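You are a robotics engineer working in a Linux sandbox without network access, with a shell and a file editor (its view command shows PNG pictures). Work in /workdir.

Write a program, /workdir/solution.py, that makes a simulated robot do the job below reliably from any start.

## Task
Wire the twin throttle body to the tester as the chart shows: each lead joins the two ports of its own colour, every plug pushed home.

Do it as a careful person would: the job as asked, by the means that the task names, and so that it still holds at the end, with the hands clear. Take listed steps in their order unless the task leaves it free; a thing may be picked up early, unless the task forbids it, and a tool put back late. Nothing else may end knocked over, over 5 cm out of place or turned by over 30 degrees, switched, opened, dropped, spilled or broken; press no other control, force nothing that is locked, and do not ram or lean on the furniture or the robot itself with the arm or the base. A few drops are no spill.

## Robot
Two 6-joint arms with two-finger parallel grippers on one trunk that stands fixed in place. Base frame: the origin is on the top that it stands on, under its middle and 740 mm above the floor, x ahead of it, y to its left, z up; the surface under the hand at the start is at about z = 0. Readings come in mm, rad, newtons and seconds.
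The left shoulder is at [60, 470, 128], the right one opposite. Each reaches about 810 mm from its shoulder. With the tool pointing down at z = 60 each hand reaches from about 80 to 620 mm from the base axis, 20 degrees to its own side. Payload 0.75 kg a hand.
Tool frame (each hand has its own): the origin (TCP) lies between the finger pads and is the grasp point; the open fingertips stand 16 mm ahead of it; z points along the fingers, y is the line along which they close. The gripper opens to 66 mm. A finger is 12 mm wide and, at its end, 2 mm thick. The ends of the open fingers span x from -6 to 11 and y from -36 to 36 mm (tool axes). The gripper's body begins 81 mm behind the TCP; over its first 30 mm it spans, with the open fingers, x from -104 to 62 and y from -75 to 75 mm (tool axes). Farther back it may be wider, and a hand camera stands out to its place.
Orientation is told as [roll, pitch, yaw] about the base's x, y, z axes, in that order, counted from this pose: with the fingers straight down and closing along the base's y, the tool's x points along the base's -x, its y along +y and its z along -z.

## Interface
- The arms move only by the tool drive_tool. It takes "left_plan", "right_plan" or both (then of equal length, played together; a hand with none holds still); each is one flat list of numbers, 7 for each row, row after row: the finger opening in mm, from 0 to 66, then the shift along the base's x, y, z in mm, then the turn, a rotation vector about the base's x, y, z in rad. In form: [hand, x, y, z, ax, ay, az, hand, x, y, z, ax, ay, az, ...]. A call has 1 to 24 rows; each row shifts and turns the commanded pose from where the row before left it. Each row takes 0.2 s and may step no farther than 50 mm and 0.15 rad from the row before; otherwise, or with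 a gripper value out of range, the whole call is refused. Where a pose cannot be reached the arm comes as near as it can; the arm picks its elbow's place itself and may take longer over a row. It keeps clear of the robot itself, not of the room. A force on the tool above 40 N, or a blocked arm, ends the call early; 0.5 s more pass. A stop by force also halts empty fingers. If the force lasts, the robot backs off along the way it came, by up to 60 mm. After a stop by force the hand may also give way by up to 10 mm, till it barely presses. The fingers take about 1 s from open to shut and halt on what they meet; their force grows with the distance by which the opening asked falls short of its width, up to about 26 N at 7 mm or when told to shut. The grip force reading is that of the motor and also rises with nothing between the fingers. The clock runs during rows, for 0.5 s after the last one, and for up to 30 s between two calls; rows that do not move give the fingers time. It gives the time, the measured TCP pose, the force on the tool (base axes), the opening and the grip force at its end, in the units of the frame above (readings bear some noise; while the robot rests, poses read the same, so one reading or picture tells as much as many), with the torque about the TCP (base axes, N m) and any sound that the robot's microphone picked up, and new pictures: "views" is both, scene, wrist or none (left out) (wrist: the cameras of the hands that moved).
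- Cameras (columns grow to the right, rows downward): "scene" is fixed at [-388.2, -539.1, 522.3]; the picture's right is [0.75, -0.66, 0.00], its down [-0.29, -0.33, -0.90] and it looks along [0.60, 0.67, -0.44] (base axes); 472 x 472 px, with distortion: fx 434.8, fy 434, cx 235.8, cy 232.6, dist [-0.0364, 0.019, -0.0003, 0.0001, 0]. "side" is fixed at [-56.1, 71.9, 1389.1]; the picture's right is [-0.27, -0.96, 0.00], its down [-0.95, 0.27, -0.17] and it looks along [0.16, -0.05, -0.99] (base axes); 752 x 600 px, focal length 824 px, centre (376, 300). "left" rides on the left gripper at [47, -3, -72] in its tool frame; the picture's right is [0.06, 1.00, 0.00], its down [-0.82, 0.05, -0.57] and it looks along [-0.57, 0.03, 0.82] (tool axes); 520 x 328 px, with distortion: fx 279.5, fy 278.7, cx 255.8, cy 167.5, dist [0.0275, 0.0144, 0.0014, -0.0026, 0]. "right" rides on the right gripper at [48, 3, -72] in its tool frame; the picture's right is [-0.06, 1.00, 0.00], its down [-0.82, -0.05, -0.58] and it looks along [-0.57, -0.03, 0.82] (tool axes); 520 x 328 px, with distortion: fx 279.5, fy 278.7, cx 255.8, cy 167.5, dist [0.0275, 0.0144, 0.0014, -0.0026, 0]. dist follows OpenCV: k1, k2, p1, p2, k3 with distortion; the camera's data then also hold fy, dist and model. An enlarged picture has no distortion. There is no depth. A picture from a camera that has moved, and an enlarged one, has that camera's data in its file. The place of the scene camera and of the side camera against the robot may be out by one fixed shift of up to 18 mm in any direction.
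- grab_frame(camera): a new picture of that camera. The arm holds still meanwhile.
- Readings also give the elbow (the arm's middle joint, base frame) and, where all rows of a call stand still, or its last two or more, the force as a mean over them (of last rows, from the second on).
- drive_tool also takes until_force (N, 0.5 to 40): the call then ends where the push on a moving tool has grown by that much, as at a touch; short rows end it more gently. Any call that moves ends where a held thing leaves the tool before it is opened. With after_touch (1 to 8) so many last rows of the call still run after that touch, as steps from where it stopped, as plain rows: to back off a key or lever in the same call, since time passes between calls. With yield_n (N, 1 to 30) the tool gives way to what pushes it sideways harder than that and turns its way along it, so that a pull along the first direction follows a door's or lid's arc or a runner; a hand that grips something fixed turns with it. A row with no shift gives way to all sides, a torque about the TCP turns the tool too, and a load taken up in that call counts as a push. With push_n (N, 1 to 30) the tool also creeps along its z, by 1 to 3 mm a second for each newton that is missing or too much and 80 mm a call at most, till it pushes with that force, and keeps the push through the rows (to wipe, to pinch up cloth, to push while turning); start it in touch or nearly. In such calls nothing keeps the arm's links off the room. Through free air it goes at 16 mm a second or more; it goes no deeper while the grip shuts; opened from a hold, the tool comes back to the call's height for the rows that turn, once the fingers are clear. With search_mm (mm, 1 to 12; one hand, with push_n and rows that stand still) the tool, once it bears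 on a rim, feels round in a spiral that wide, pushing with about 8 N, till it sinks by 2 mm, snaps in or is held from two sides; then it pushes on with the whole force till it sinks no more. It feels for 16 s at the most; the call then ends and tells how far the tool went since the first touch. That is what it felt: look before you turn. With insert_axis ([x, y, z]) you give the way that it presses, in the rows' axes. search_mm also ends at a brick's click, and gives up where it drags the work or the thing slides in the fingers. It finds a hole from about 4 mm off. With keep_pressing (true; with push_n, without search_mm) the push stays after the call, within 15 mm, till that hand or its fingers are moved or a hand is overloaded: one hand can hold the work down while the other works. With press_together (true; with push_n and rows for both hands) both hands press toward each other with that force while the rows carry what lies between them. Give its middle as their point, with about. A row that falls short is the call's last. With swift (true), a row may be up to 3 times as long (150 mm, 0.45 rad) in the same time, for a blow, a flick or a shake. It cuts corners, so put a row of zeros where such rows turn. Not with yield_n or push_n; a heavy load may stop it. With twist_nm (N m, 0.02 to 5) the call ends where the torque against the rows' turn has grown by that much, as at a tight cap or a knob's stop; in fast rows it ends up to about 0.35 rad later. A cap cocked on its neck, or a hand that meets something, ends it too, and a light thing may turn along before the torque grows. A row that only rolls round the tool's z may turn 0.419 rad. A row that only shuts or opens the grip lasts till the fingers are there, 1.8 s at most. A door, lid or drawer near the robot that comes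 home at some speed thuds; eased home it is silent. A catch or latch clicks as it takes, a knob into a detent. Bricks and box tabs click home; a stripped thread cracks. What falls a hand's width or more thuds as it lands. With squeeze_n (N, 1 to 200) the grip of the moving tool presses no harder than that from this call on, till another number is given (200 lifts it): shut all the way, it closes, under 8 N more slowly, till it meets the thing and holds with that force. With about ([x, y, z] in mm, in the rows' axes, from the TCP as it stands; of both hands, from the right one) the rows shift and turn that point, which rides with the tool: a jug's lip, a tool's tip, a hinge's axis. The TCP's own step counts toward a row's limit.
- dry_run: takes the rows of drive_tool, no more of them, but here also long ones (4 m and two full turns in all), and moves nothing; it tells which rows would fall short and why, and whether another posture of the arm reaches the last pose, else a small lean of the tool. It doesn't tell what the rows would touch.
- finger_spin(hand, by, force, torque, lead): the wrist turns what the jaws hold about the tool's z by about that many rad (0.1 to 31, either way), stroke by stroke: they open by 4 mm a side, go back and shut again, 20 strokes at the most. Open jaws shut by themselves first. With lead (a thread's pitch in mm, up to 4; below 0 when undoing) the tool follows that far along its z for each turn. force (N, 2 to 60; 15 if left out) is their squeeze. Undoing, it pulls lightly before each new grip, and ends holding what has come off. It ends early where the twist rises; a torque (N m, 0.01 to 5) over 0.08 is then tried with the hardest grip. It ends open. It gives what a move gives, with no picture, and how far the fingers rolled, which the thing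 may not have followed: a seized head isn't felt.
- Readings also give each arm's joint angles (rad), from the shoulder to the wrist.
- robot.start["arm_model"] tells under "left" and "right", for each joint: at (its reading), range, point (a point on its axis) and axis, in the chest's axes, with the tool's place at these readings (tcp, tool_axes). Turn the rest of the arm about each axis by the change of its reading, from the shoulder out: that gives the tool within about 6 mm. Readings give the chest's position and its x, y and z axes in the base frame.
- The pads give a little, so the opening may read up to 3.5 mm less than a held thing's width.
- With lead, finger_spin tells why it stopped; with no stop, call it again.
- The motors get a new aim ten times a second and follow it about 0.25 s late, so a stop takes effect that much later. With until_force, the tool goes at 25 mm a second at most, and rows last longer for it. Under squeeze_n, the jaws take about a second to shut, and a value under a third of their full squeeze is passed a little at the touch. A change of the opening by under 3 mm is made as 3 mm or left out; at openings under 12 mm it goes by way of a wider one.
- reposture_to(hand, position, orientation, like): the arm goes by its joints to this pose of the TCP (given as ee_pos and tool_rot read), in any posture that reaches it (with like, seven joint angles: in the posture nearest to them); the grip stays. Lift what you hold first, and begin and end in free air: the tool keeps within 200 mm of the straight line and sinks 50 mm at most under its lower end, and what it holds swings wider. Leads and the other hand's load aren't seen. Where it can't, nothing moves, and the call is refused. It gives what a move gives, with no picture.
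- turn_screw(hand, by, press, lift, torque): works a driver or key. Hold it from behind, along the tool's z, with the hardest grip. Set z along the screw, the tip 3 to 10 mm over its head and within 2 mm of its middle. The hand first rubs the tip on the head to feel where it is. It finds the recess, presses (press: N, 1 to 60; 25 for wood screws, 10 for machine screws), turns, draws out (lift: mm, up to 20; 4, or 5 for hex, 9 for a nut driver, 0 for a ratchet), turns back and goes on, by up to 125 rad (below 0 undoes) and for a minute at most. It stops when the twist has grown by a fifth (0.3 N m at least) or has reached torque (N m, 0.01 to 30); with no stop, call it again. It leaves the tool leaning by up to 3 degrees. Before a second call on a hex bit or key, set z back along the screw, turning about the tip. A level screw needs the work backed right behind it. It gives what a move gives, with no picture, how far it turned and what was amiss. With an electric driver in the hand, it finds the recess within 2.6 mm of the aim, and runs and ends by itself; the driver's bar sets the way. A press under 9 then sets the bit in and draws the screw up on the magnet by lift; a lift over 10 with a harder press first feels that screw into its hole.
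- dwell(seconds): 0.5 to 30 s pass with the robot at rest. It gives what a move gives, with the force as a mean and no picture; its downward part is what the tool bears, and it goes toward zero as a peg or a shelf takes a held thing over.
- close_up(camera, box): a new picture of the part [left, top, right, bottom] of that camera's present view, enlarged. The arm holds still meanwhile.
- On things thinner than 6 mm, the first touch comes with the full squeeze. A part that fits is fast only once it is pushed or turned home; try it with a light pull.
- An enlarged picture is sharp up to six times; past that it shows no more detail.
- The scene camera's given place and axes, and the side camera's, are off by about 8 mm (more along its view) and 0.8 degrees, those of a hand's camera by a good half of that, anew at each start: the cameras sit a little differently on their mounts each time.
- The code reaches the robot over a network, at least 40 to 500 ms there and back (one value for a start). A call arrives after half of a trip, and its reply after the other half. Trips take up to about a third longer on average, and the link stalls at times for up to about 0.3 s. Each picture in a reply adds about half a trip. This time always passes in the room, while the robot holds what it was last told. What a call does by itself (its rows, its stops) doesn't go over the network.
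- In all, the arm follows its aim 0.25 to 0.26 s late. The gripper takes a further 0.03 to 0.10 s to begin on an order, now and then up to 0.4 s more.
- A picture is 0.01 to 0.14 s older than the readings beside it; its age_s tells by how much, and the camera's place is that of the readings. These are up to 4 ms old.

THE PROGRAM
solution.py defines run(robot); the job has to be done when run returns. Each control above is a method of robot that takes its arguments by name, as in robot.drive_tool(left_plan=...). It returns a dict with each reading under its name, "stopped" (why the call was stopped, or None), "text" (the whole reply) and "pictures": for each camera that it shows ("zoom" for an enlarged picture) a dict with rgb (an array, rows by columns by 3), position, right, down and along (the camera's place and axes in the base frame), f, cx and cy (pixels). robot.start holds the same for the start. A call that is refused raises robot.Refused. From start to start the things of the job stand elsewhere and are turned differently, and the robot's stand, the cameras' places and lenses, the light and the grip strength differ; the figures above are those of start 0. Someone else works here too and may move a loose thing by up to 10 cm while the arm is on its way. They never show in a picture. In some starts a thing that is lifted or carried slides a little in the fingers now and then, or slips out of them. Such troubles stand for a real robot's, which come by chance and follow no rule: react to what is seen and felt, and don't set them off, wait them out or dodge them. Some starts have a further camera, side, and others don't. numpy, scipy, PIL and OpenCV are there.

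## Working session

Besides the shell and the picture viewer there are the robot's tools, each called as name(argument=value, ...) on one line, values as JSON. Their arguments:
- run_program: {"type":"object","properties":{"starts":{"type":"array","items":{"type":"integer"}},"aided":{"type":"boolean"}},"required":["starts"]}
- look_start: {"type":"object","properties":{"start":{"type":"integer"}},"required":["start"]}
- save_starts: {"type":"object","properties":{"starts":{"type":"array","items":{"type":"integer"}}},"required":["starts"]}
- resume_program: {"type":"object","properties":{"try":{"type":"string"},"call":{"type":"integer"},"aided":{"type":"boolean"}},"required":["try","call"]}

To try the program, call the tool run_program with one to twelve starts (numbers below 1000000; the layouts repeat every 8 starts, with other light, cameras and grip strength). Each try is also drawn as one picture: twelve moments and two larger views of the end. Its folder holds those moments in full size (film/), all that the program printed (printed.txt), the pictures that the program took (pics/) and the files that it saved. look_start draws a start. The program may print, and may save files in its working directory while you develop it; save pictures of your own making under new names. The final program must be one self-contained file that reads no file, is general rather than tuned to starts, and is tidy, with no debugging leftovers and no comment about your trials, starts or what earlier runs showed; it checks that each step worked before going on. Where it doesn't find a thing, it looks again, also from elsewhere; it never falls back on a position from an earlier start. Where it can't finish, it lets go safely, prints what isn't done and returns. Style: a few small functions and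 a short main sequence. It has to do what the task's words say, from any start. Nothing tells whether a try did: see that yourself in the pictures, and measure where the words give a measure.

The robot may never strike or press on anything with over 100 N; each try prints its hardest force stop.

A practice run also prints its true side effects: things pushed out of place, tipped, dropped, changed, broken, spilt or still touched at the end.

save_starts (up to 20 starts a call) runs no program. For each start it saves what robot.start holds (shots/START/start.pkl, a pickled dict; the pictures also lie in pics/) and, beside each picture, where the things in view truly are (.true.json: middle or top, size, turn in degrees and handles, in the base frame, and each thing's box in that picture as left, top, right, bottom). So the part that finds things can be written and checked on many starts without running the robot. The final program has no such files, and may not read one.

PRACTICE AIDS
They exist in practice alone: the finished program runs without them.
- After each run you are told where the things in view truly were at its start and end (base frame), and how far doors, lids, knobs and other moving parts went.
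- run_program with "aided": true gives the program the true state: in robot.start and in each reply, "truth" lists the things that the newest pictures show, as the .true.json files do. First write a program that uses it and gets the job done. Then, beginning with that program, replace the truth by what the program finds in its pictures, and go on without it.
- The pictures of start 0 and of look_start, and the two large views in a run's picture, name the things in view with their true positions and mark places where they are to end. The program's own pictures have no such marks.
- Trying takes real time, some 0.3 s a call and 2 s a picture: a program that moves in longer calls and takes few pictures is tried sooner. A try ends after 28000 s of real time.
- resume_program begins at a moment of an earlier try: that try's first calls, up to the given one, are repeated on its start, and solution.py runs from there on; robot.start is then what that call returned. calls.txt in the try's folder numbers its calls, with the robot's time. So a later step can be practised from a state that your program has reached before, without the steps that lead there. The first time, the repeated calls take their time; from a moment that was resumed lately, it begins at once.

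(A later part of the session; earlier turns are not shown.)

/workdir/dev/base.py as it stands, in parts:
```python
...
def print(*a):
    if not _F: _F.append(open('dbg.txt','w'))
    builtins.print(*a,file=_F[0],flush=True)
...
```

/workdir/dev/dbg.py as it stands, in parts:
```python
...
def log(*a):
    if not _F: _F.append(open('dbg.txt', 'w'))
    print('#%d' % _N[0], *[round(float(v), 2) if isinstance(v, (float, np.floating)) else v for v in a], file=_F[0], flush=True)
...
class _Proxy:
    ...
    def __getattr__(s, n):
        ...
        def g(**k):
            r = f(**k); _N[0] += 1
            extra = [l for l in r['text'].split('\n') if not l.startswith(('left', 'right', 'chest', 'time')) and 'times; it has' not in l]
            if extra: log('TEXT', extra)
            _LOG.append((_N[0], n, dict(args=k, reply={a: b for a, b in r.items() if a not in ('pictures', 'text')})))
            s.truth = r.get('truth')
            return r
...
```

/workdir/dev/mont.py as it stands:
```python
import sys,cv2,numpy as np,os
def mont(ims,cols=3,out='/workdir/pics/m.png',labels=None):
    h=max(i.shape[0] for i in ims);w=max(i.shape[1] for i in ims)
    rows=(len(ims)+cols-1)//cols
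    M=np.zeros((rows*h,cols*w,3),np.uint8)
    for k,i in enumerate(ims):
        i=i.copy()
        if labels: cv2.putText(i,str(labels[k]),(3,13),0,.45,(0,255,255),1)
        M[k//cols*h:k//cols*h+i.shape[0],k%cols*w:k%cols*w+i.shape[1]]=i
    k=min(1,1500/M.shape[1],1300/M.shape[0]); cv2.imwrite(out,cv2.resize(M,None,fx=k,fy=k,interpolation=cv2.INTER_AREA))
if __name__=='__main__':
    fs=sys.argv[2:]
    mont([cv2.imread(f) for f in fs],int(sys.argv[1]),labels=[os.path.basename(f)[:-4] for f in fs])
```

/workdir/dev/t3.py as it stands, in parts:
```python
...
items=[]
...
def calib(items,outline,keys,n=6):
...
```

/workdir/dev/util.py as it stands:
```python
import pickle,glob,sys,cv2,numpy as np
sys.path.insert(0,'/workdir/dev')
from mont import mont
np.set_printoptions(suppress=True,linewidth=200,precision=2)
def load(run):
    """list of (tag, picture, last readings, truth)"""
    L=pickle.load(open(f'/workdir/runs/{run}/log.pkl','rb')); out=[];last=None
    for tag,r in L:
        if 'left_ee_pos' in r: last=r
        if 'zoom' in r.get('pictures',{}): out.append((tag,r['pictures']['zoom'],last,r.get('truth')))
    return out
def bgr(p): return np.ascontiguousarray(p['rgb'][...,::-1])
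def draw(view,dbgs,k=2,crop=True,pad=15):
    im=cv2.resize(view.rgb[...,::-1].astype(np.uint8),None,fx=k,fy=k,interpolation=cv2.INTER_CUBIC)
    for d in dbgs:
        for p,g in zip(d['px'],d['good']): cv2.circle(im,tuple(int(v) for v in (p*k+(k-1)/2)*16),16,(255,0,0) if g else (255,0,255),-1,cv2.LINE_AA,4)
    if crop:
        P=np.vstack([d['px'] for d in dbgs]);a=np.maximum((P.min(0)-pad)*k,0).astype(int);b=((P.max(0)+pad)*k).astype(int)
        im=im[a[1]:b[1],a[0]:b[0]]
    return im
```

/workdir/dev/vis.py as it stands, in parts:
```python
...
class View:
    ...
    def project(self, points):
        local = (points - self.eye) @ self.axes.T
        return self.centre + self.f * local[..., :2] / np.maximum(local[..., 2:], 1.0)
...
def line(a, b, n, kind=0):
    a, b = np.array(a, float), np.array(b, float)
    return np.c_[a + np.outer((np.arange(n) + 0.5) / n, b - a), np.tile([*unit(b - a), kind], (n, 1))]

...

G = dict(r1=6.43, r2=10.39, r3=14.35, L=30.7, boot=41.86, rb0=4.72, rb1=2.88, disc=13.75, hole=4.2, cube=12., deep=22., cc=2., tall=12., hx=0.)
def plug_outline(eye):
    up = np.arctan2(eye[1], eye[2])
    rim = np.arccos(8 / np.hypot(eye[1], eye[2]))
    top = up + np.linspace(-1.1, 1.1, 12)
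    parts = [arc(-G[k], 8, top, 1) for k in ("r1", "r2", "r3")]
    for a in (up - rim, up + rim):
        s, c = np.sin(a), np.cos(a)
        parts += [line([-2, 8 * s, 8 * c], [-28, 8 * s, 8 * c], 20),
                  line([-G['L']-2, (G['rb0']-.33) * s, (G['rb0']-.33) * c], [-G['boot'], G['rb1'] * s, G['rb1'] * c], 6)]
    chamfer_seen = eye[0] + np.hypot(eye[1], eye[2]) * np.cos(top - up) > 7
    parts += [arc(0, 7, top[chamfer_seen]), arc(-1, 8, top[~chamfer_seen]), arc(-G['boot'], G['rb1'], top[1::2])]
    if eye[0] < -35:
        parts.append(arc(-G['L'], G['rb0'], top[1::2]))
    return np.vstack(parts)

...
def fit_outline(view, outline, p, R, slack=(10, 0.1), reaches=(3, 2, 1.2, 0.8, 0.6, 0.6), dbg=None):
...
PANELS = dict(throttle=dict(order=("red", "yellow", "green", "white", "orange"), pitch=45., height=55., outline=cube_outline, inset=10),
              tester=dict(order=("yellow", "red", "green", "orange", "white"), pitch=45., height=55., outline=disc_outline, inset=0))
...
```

```bash
cd /workdir; grep -v -e settle -e TEXT runs/007_start4/dbg.txt | cut -c1-260; grep TEXT runs/007_start*/dbg.txt | cut -c1-400; grep settle runs/007_start4/dbg.txt | head -12
```

```text
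#18 camera [1.74 1.08 3.85]
#34 camera [ 1.42  1.56 -3.06]
#36 adjust 58 [0.59 1.09 2.26] [-0.13 -0.16  0.72  1.28  1.74  0.77 -0.61 -0.21 -0.12  2.27  3.31 -2.44] [276.11 224.31   0.22 277.71 -74.38   0.4 ]
#36 {('green', 0): [244.0, 159.0], ('green', 1): [244.0, 200.0], ('orange', 0): [207.0, 36.0], ('orange', 1): [233.0, 71.0], ('red', 0): [192.0, 247.0], ('red', 1): [186.0, 291.0], ('white', 0): [206.0, -195.0], ('white', 1): [211.0, -151.0], ('yellow', 0): [1
#41 pick 35 [204.52 253.83   8.6 ] [24.99 -0.51] 0.91 [-0.2 -1.2  3. ]
#43 pick 14 [204.65 253.82   8.24] [25.1  -0.47] 0.89 [ 1.4 -0.4  3.3]
#49 pick 0 [204.95 253.98   7.94] [25.12 -0.41] 0.88 [-1.9 -1.1 -0.8]
#50 gap 14.4
#53 held [-17.8    0.26  14.29] [-56.13   0.4   11.49] 0.78 (327, 520, 3)
#55 port [ 0.31 -0.05 -1.26] [-0.01 -0.32  0.22] 1.0 plug at [-36.5   -0.56  -1.8 ] F [-1.1 -1.3  2.1]
#57 port [ 0.7  -0.22 -0.67] [-0.05 -0.45  0.27] 1.0 plug at [-29.21   2.44  -3.98] F [-3.5  3.1 -0.2]
#59 port [ 0.29 -0.15 -0.85] [-0.12 -0.43  0.2 ] 0.96 plug at [-21.76   0.98  -1.05] F [-4.9  2.1 -1.3]
#61 port [ 0.61 -0.34 -0.81] [-0.07 -0.33  0.25] 0.84 plug at [-17.4    0.06  -0.08] F [-3.2  3.2  0.2]
#63 port [ 0.42 -0.1  -0.9 ] [-0.07 -0.36  0.28] 0.83 plug at [-14.6   -0.3   -0.48] F [-4.2  3.1 -0.5]
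#65 port [ 0.43 -0.19 -0.62] [ 0.09 -0.24  0.3 ] 0.78 plug at [-11.86  -0.62   0.24] F [-4.1  2.6 -0.2]
#67 port [ 0.41 -0.32 -0.7 ] [-0.11 -0.1   0.24] 0.73 plug at [-10.71   0.12   0.65] F [ 2.6 -3.7 -3.8]
#69 port [ 0.58 -0.29 -0.74] [-0.08 -0.16  0.28] 0.7 plug at [-9.42 -0.11 -0.12] F [-7.5  3.8  4.1]
#70 push 3 [-8.69 -0.08  0.03] [ 0.43 -0.08] F [-7.5  2.6 -2.7] [-0.04  0.02  0.01] lead [ -4.39  -0.22  -3.27 -11.9   -5.48   2.51] tau [-0.68 -1.09 -3.32 -0.74 -1.34 -0.02]
#71 push 6 [-6.18  0.28 -0.13] [0.56 0.14] F [-11.    3.6  -0.8] [0.06 0.14 0.09] lead [ -9.29  -1.98  -7.3  -15.15  -8.45   4.18] tau [-0.94 -0.99 -4.13 -1.06 -2.04 -0.08]
#72 push 9 [-4.39  0.14 -0.3 ] [0.79 0.2 ] F [-18.3   6.2   2.9] [0.04 0.02 0.13] lead [-24.67  -1.93 -12.38 -16.96 -18.51  -6.27] tau [-1.54 -0.43 -5.59 -1.53 -3.14 -0.12]
#73 held [-17.89   0.23  14.12] [-56.26   0.31  10.85] 0.82 (327, 520, 3)
#74 push 12 [-0.24  0.15 -0.53] [0.9  0.53] F [-19.5   4.2   0.9] [-0.04 -0.02  0.01] lead [-27.44  -3.05 -17.82 -22.6  -15.86  -1.07] tau [-2.21 -0.81 -5.93 -1.77 -2.99 -0.02]
#75 push 15 [ 0.85  0.49 -1.47] [ 0.99 -0.  ] F [-29.6   8.2   6.2] [0.06 0.1  0.03] lead [-39.43  -0.28 -26.38 -38.38 -31.28   3.59] tau [-2.97 -0.31 -8.41 -2.37 -4.94 -0.02]
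#76 push 18 [ 2.32  0.64 -2.06] [ 1.31 -0.  ] F [-32.1   7.6   6.5] [0.29 0.56 0.13] lead [-48.41  -2.88 -31.02 -43.09 -39.98  -0.62] tau [-3.36 -0.84 -9.39 -2.84 -5.66 -0.09]
#77 held [-15.8    0.14  12.  ] [-56.67   0.07   8.45] 0.79 (327, 520, 3)
#78 push 21 [ 6.45  0.61 -1.77] [1.41 1.4 ] F [-32.6   6.4   1.7] [ 0.11  0.09 -0.05] lead [-55.33  -3.16 -38.9  -29.51 -25.86 -10.18] tau [ -3.81  -1.61 -10.34  -2.65  -5.43   0.06]
#79 STOPPED stopped in row 4 (left hand): the force on the tool passed its limit at 46 N (the readings are from after the stop); the commanded pose is now the measured one
#79 push 24 [ 8.17 -0.43 -1.78] [0.98 0.86] F [ 0.8 -1.9  3.5] [ 0.05  0.13 -0.02] lead [-6.7   3.39  6.64 -1.17  9.41  2.37] tau [-0.29  0.9   1.51 -0.09  0.35  0.02]
#80 STOPPED stopped in row 9 (left hand): the force on the tool passed its limit at 48 N (the readings are from after the stop); the commanded pose is now the measured one
#80 push 27 [ 8.12 -0.41 -1.81] [0.95 0.73] F [-3.   0.2  3.9] [-0.06 -0.29 -0.08] lead [-11.82   4.19   1.87  -0.86  -2.33   7.49] tau [-0.51  1.11  0.43 -0.07 -0.09  0.08]
#81 held [-12.04   0.41  10.25] [-56.55   0.8    9.19] 0.47 (327, 520, 3)
#82 push 0 [ 3.99 -0.24  0.34] [-0.28  0.41] F [  4.   -0.5 -11.8] [-0.24 -0.06  0.05] lead [-0.29  6.97 -6.64  0.36  9.81  3.35] tau [ 0.57 -2.63 -1.76  0.03  0.54 -0.09]
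#83 held [-7.64  0.04  9.35] [-56.26  -0.24  10.88] 0.79 (327, 520, 3)
#86 [{'name': 'test plug', 'centre': [269.0, 316.0, 56.0], 'size': [16.0, 16.0, 53.0], 'yaw': -91.0, 'tilt': 89, 'foot_top_z': [45.0, 66.0]}]
#92 pick 35 [ 219.46 -196.73    9.95] [-6.58  0.98] 0.92 [0.3 0.3 2.8]
#94 pick 14 [ 219.14 -196.63   10.05] [-6.61  0.88] 0.95 [1.4 0.5 3.2]
#101 pick 0 [ 219.31 -196.65    9.88] [-6.51  0.91] 0.87 [-0.7 -1.4  0.6]
#102 gap 14.4
#105 held [-18.93  -0.32  17.71] [-54.08  -0.36  18.95] 0.8 (327, 520, 3)
#108 port [-3.53  0.3   2.49] [-0.    0.01 -0.08] 0.85 plug at [-30.44  -0.99  -5.85] F [1.1 0.1 2.1]
#110 port [-3.32  0.41  3.06] [ 0.   -0.33 -0.07] 0.78 plug at [-29.92  -1.92  -5.19] F [-0.4 -0.3 -4.9]
#112 port [-3.55  0.22  2.88] [ 0.   -0.07 -0.01] 0.67 plug at [-22.87  -0.2   -0.32] F [-0.5  0.2 -4.2]
#114 port [-3.69  0.17  2.74] [ 0.   -0.16 -0.11] 0.62 plug at [-18.66   0.67   0.39] F [-3.4 -4.9 -0.1]
#116 port [-3.71  0.31  2.77] [ 0.   -0.23 -0.02] 0.57 plug at [-14.5    0.88  -0.26] F [-3.3 -4.7  0.5]
#118 port [-3.72 -0.02  2.9 ] [ 0.   -0.19  0.06] 0.51 plug at [-12.05  -0.76  -0.09] F [-1.9 -3.4 -1.3]
#120 port [-3.77  0.39  2.73] [ 0.   -0.13 -0.01] 0.53 plug at [-11.74   0.02   0.17] F [-1.5 -2.5 -1.2]
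#122 port [-3.95 -0.03  2.74] [ 0.   -0.01 -0.2 ] 0.44 plug at [-8.25  0.46  0.16] F [-4.2 -6.2  2.6]
#123 push 3 [-6.65  0.32  0.8 ] [-0.38  0.08] F [-5.7 -1.5 -3.2] [-0.03  0.02 -0.03] lead [-17.2    0.24   0.27  -5.76   0.47  -3.77] tau [-1.44 -1.36 -2.14 -0.98 -0.5  -0.02]
#124 push 6 [-4.8   0.07  0.67] [-0.74 -0.16] F [-10.   -3.2  -2.7] [0.04 0.08 0.03] lead [-34.68   1.04  -2.04 -17.71   0.81  -3.89] tau [-2.49 -1.34 -3.1  -1.57 -0.88  0.01]
#125 push 9 [-3.41 -0.34  0.61] [-0.85 -0.29] F [-15.9  -5.5   0.7] [-0.04  0.23 -0.01] lead [-55.57   1.76  -4.71 -26.55  -2.79  -3.76] tau [-3.82 -0.53 -3.85 -2.31 -1.59  0.  ]
#126 held [-17.94  -0.43  17.77] [-53.33  -0.8   20.93] 0.79 (327, 520, 3)
#127 push 12 [-0.41 -0.58  0.25] [-2.15 -0.93] F [-17.6   0.5   2.1] [-0.28  0.42 -0.18] lead [-63.6   -2.54   1.36 -48.4   -5.3   -5.2 ] tau [-5.29 -0.03 -1.99 -2.74 -0.63 -0.08]
#128 push 15 [ 0.75 -1.13  0.61] [-1.65 -0.72] F [-23.2  -2.2   1.1] [-0.22  0.29 -0.19] lead [-93.61   3.06  -8.   -48.41  -5.96  -8.72] tau [-6.46 -0.56 -3.81 -3.45 -1.22 -0.1 ]
#129 push 18 [ 1.08 -1.4   0.35] [-1.38 -0.86] F [-30.7  -2.6   1.7] [-0.29  0.2  -0.01] lead [-114.82    4.62  -12.47  -57.29   -6.45   -2.52] tau [-8.84 -0.57 -4.83 -4.28 -1.47  0.09]
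#130 held [-17.2   -0.18  17.64] [-53.04  -0.18  21.68] 0.77 (327, 520, 3)
#131 STOPPED stopped in row 5 (right hand): the arm was blocked; the commanded pose is now the measured one
#131 push 21 [ 1.06  0.3  -0.83] [-2.03 -1.55] F [ 1.9  3.2 -2.2] [0.02 0.15 0.05] lead [-2.   -2.26  2.92  0.02 18.07  3.61] tau [-0.09 -0.6   0.66  0.    0.67  0.04]
#132 STOPPED stopped in row 13 (right hand): the arm was blocked; the commanded pose is now the measured one
#132 push 24 [ 1.42  0.43 -1.32] [-1.05 -1.49] F [ 1.9  3.8 -1.3] [-0.07  0.19  0.1 ] lead [-5.89 -1.29  4.47  0.82 19.61 11.07] tau [-0.25 -0.34  1.01  0.06  0.73  0.12]
#133 STOPPED stopped in row 13 (right hand): the arm was blocked; the commanded pose is now the measured one
#133 push 27 [ 1.26  0.16 -1.34] [-1.08 -1.47] F [ 2.5  3.3 -1.5] [-0.01  0.16  0.03] lead [ 2.25 -1.35  4.14  1.42 18.11  2.73] tau [ 0.1  -0.36  0.94  0.11  0.67  0.03]
#134 held [-18.1   -0.11  17.88] [-54.02   0.27  19.1 ] 0.78 (327, 520, 3)
#135 push 0 [ 2.37 -0.02 -1.38] [0.2  0.08] F [-2.8 -6.1 -2.4] [ 0.09 -0.08 -0.02] lead [  3.26   4.91 -12.58   1.25  21.63  -1.05] tau [ 0.35 -1.15 -2.94 -0.36 -1.22 -0.05]
#136 held [-17.98  -0.13  17.78] [-54.     0.27  19.17] 0.77 (327, 520, 3)
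#139 [{'name': 'test plug', 'centre': [269.0, 316.0, 56.0], 'size': [16.0, 16.0, 53.0], 'yaw': -91.0, 'tilt': 89, 'foot_top_z': [45.0, 66.0]}, {'name': 'test plug', 'centre': [269.0, -165.0, 56.0], 'size': [16.0, 16.0, 53.0], 'yaw': -90.0, 'tilt': 89, 'foot_to
#141 real time 170.95
runs/007_start3/dbg.txt:#72 TEXT ['heard: snap']
runs/007_start3/dbg.txt:#76 TEXT ['stops so far: 1, the hardest at 40 N', 'stopped in row 3 (left hand): the force on the tool passed its limit at 40 N (the readings are from after the stop); the commanded pose is now the measured one']
runs/007_start3/dbg.txt:#77 TEXT ['stops so far: 2, the hardest at 40 N', 'stopped in row 12 (left hand): the force on the tool passed its limit at 40 N (the readings are from after the stop); the commanded pose is now the measured one']
runs/007_start3/dbg.txt:#79 TEXT ['stops so far: 2, the hardest at 40 N']
runs/007_start3/dbg.txt:#81 TEXT ['stops so far: 2, the hardest at 40 N']
runs/007_start3/dbg.txt:#82 TEXT ['stops so far: 2, the hardest at 40 N']
runs/007_start3/dbg.txt:#84 TEXT ['stops so far: 2, the hardest at 40 N']
runs/007_start3/dbg.txt:#85 TEXT ['stops so far: 2, the hardest at 40 N']
runs/007_start3/dbg.txt:#86 TEXT ['stops so far: 2, the hardest at 40 N']
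runs/007_start4/dbg.txt:#74 TEXT ['heard: snap']
runs/007_start4/dbg.txt:#79 TEXT ['stops so far: 1, the hardest at 46 N', 'stopped in row 4 (left hand): the force on the tool passed its limit at 46 N (the readings are from after the stop); the commanded pose is now the measured one']
runs/007_start4/dbg.txt:#80 TEXT ['stops so far: 2, the hardest at 48 N', 'stopped in row 9 (left hand): the force on the tool passed its limit at 48 N (the readings are from after the stop); the commanded pose is now the measured one']
runs/007_start4/dbg.txt:#82 TEXT ['stops so far: 2, the hardest at 48 N']
runs/007_start4/dbg.txt:#84 TEXT ['stops so far: 2, the hardest at 48 N']
runs/007_start4/dbg.txt:#85 TEXT ['stops so far: 2, the hardest at 48 N']
runs/007_start4/dbg.txt:#87 TEXT ['stops so far: 2, the hardest at 48 N']
runs/007_start4/dbg.txt:#88 TEXT ['stops so far: 2, the hardest at 48 N']
runs/007_start4/dbg.txt:#89 TEXT ['stops so far: 2, the hardest at 48 N']
runs/007_start4/dbg.txt:#91 TEXT ['stops so far: 2, the hardest at 48 N']
runs/007_start4/dbg.txt:#93 TEXT ['stops so far: 2, the hardest at 48 N']
runs/007_start4/dbg.txt:#95 TEXT ['stops so far: 2, the hardest at 48 N']
runs/007_start4/dbg.txt:#96 TEXT ['stops so far: 2, the hardest at 48 N']
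runs/007_start4/dbg.txt:#97 TEXT ['stops so far: 2, the hardest at 48 N']
runs/007_start4/dbg.txt:#98 TEXT ['stops so far: 2, the hardest at 48 N']
runs/007_start4/dbg.txt:#99 TEXT ['stops so far: 2, the hardest at 48 N']
runs/007_start4/dbg.txt:#100 TEXT ['stops so far: 2, the hardest at 48 N']
runs/007_start4/dbg.txt:#102 TEXT ['stops so far: 2, the hardest at 48 N']
runs/007_start4/dbg.txt:#103 TEXT ['stops so far: 2, the hardest at 48 N']
runs/007_start4/dbg.txt:#104 TEXT ['stops so far: 2, the hardest at 48 N']
runs/007_start4/dbg.txt:#106 TEXT ['stops so far: 2, the hardest at 48 N']
runs/007_start4/dbg.txt:#107 TEXT ['stops so far: 2, the hardest at 48 N']
runs/007_start4/dbg.txt:#109 TEXT ['stops so far: 2, the hardest at 48 N']
runs/007_start4/dbg.txt:#111 TEXT ['stops so far: 2, the hardest at 48 N']
runs/007_start4/dbg.txt:#113 TEXT ['stops so far: 2, the hardest at 48 N']
runs/007_start4/dbg.txt:#115 TEXT ['stops so far: 2, the hardest at 48 N']
runs/007_start4/dbg.txt:#117 TEXT ['stops so far: 2, the hardest at 48 N']
runs/007_start4/dbg.txt:#119 TEXT ['stops so far: 2, the hardest at 48 N']
runs/007_start4/dbg.txt:#121 TEXT ['stops so far: 2, the hardest at 48 N']
runs/007_start4/dbg.txt:#123 TEXT ['stops so far: 2, the hardest at 48 N']
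runs/007_start4/dbg.txt:#124 TEXT ['stops so far: 2, the hardest at 48 N']
runs/007_start4/dbg.txt:#125 TEXT ['stops so far: 2, the hardest at 48 N']
runs/007_start4/dbg.txt:#127 TEXT ['stops so far: 2, the hardest at 48 N']
runs/007_start4/dbg.txt:#128 TEXT ['heard: snap', 'stops so far: 2, the hardest at 48 N']
runs/007_start4/dbg.txt:#129 TEXT ['stops so far: 2, the hardest at 48 N']
runs/007_start4/dbg.txt:#131 TEXT ['stops so far: 3, the hardest at 48 N', 'stopped in row 5 (right hand): the arm was blocked; the commanded pose is now the measured one']
runs/007_start4/dbg.txt:#132 TEXT ['stops so far: 4, the hardest at 48 N', 'stopped in row 13 (right hand): the arm was blocked; the commanded pose is now the measured one']
runs/007_start4/dbg.txt:#133 TEXT ['stops so far: 5, the hardest at 48 N', 'stopped in row 13 (right hand): the arm was blocked; the commanded pose is now the measured one']
runs/007_start4/dbg.txt:#135 TEXT ['stops so far: 5, the hardest at 48 N']
runs/007_start4/dbg.txt:#137 TEXT ['stops so far: 5, the hardest at 48 N']
runs/007_start4/dbg.txt:#138 TEXT ['stops so far: 5, the hardest at 48 N']
runs/007_start4/dbg.txt:#140 TEXT ['stops so far: 5, the hardest at 48 N']
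runs/007_start4/dbg.txt:#141 TEXT ['stops so far: 5, the hardest at 48 N']
#39    settle [2.48 1.05 3.86]
#40    settle [ 0.66 -0.03 -0.13]
#42    settle [ 0.59 -0.08  0.65]
#44    settle [-0.79  0.07 -1.44]
#45    settle [-1.45  1.65 -1.57]
#46    settle [-1.12 -0.46  0.32]
#47    settle [-1.12 -0.51  0.45]
#48    settle [0.98 0.44 0.36]
#54    settle [-1.09 -0.42  0.12]
#91    settle [1.92 1.4  0.86]
#93    settle [ 0.15 -0.96  0.1 ]
#95    settle [ 1.03 -1.63 -0.6 ]
```

```bash
cd /workdir/dev; sed -i "s/'chest', 'time'))/'chest', 'time', 'stops so', 'stopped'))/" dbg.py; cat >> util.py <<'EOF'
def logs(run):
    return pickle.load(open(glob.glob(f'/workdir/runs/*{run}')[0]+'/log.pkl','rb'))
def asview(d,cls):
    v=cls.__new__(cls); v.__dict__.update(d); v.rgb=v.rgb.astype(np.float32); return v
EOF
cat > t7.py <<'EOF'
from util import *
from vis import *
ims=[];lab=[]
for n,tag,k in logs('007_start4'):
    if 'view' in k and n in (49,53,55,63,69,86,101,105,108,112,116,122,126,139):
        v=asview(k['view'],View); d={}
        fit_outline(v,PANELS[k['name']]['outline'] if 'name' in k else plug_outline,k['p'],k['F'],(1,.02),(.6,),dbg=d)
        ims.append(draw(v,[d],1,False)[:,110:410]);lab.append(f'{n}{tag}')
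mont(ims,5,labels=lab)
import re
for s in (3,4):
    X=[];Y=[]
    for l in open(f'../runs/007_start{s}/dbg.txt'):
        m=re.search(r'push (\d+) .*lead \[(.*)\] tau \[(.*)\]',l)
        if m and 0<int(m[1])<21: X.append(np.array(m[2].split(),float)/1000);Y.append(np.array(m[3].split(),float))
    X=np.array(X);Y=np.array(Y);print((X*Y).sum(0)/(X*X).sum(0))
EOF
python3 t7.py
```

```text
[ 77.18 -78.91 319.06  66.03 204.96   3.22]
[ 74.27  16.22 344.53  69.81 157.85   6.38]
```

View /workdir/pics/m.png

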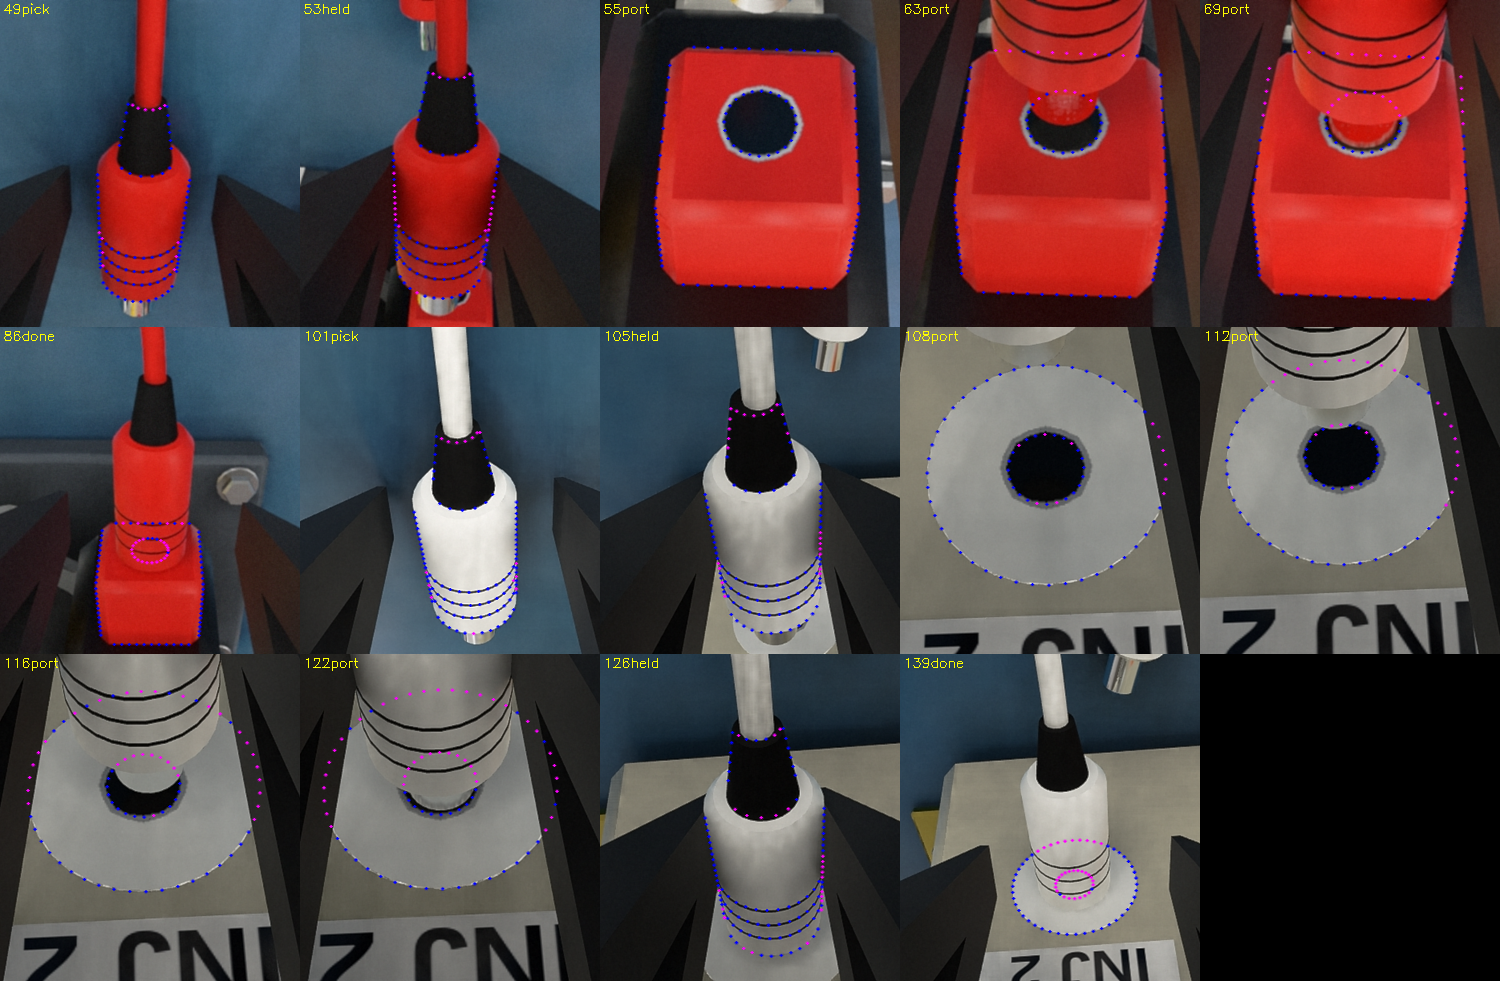

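View /workdir/runs/007_start4/film.png

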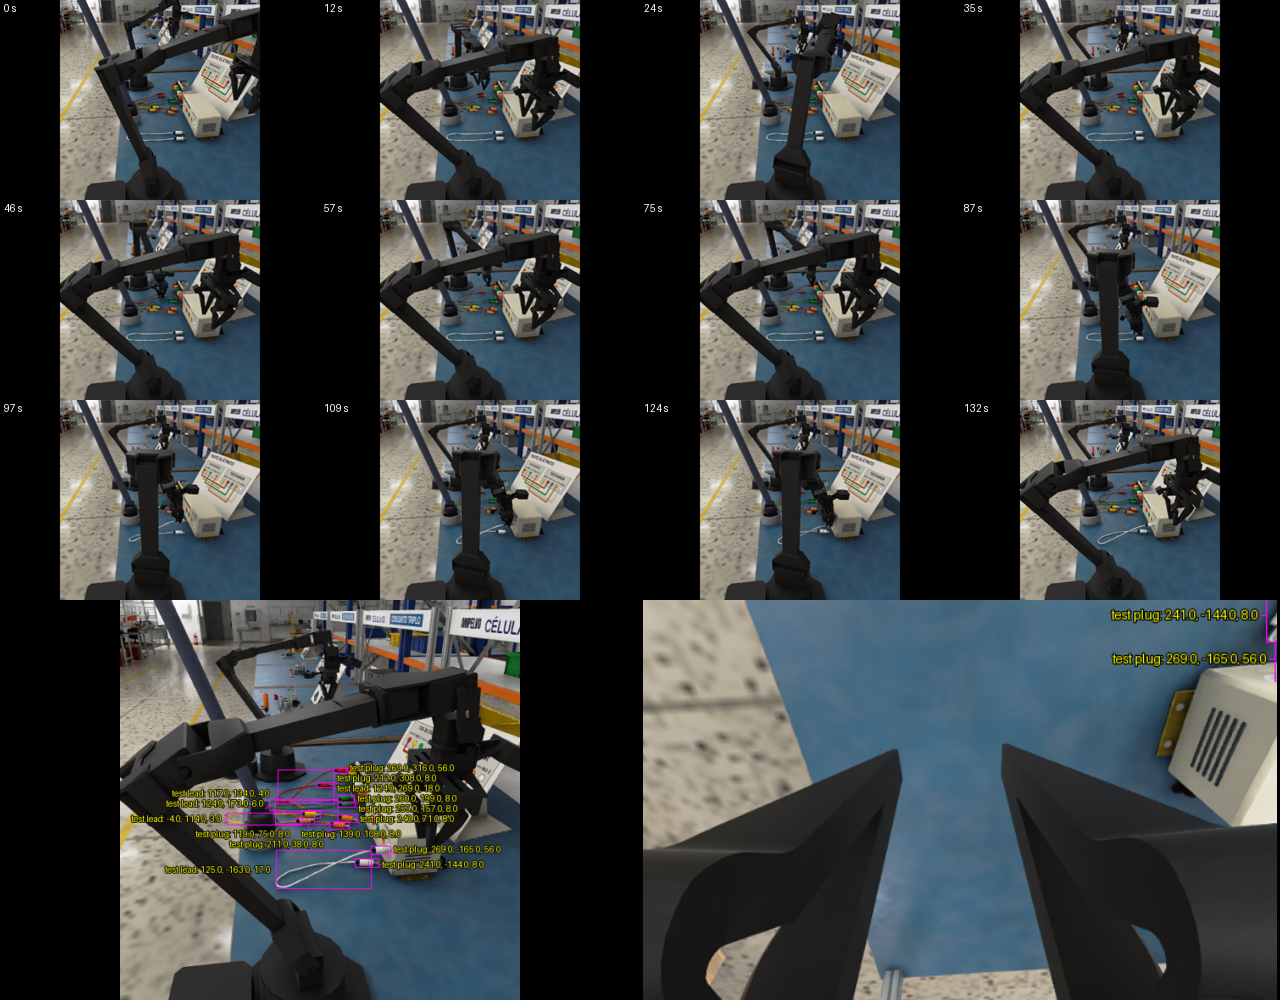

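```bash
cd /workdir/dev; sed -i "s/arc(-G\['boot'\], G\['rb1'\], top\[1::2\])/arc(-G['boot'], G['cord'] if eye[0] < -42 else G['rb1'], top[1::2])/; s/deep=22., cc=2., tall=12., hx=0./deep=21.4, cc=1.5, tall=12., hx=-0.35, cord=2./" vis.py
cat > t8.py <<'EOF'
from t3 import *
for r in ('007_start3','007_start4'):
  for n,tag,k in logs(r):
    if tag in('pick','held','done'): items.append([asview(k['view'],View),k['p'],k['F']])
calib(items,plug_outline,['r1','r2','r3','L','boot','rb0','rb1','cord'],8)
ims=[]
for s,c in ((5,'side'),(6,'side'),(4,'side')):
    st=pickle.load(open(f'../shots/{s}/start.pkl','rb')); v=View(st['pictures'][c]); y0={5:125,6:25,4:225}[s]
    T=np.array([t['centre'] for t in __import__('json').load(open(f'../shots/{s}/pics/000_{c}.true.json'))['things'] if t['name']=='test plug'])
    B=np.array([t['box'] for t in __import__('json').load(open(f'../shots/{s}/pics/000_{c}.true.json'))['things'] if t['name']=='test plug'])
    v.centre=v.centre+np.median((B[:,:2]+B[:,2:])/2-v.project(T),0)
    im=cv2.resize(bgr(st['pictures'][c]),None,fx=3,fy=3,interpolation=cv2.INTER_CUBIC);A=[]
    for yc,(x0,x1,h,z) in ((y0-300,(0,110,128,100)),(y0,(-15,100,128,10)),(y0,(0,100,110,80))):
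        C=np.array([[285+x,yc+y,zz] for x in(x0,x1) for y in(-h,h) for zz in (0,z)],float);P=(v.project(C)*3+1).astype(int);A+=list(P)
        for i in range(8):
            for b in(1,2,4):
                if not i&b: cv2.line(im,tuple(P[i].tolist()),tuple(P[i|b].tolist()),(255,0,255),1)
    a=np.min(A,0)-20;b=np.max(A,0)+20; ims.append(im[a[1]:b[1],a[0]:b[0]])
mont(ims[:2],1)
EOF
python3 t8.py | tail -2
```

```text
[0.99 0.78 1.   1.   0.42 0.55 0.58 1.   0.98 0.99 0.58 0.95 0.96 0.95 1.   0.95 0.95 0.95 0.99 0.94 0.91 0.88 0.89 0.5  0.43 0.84 0.95 0.94 0.95 0.92 0.89 0.89 0.86 0.47 0.82 0.94 0.96 1.   0.94
 0.88 0.9  0.89 0.85 0.85 0.83]
```

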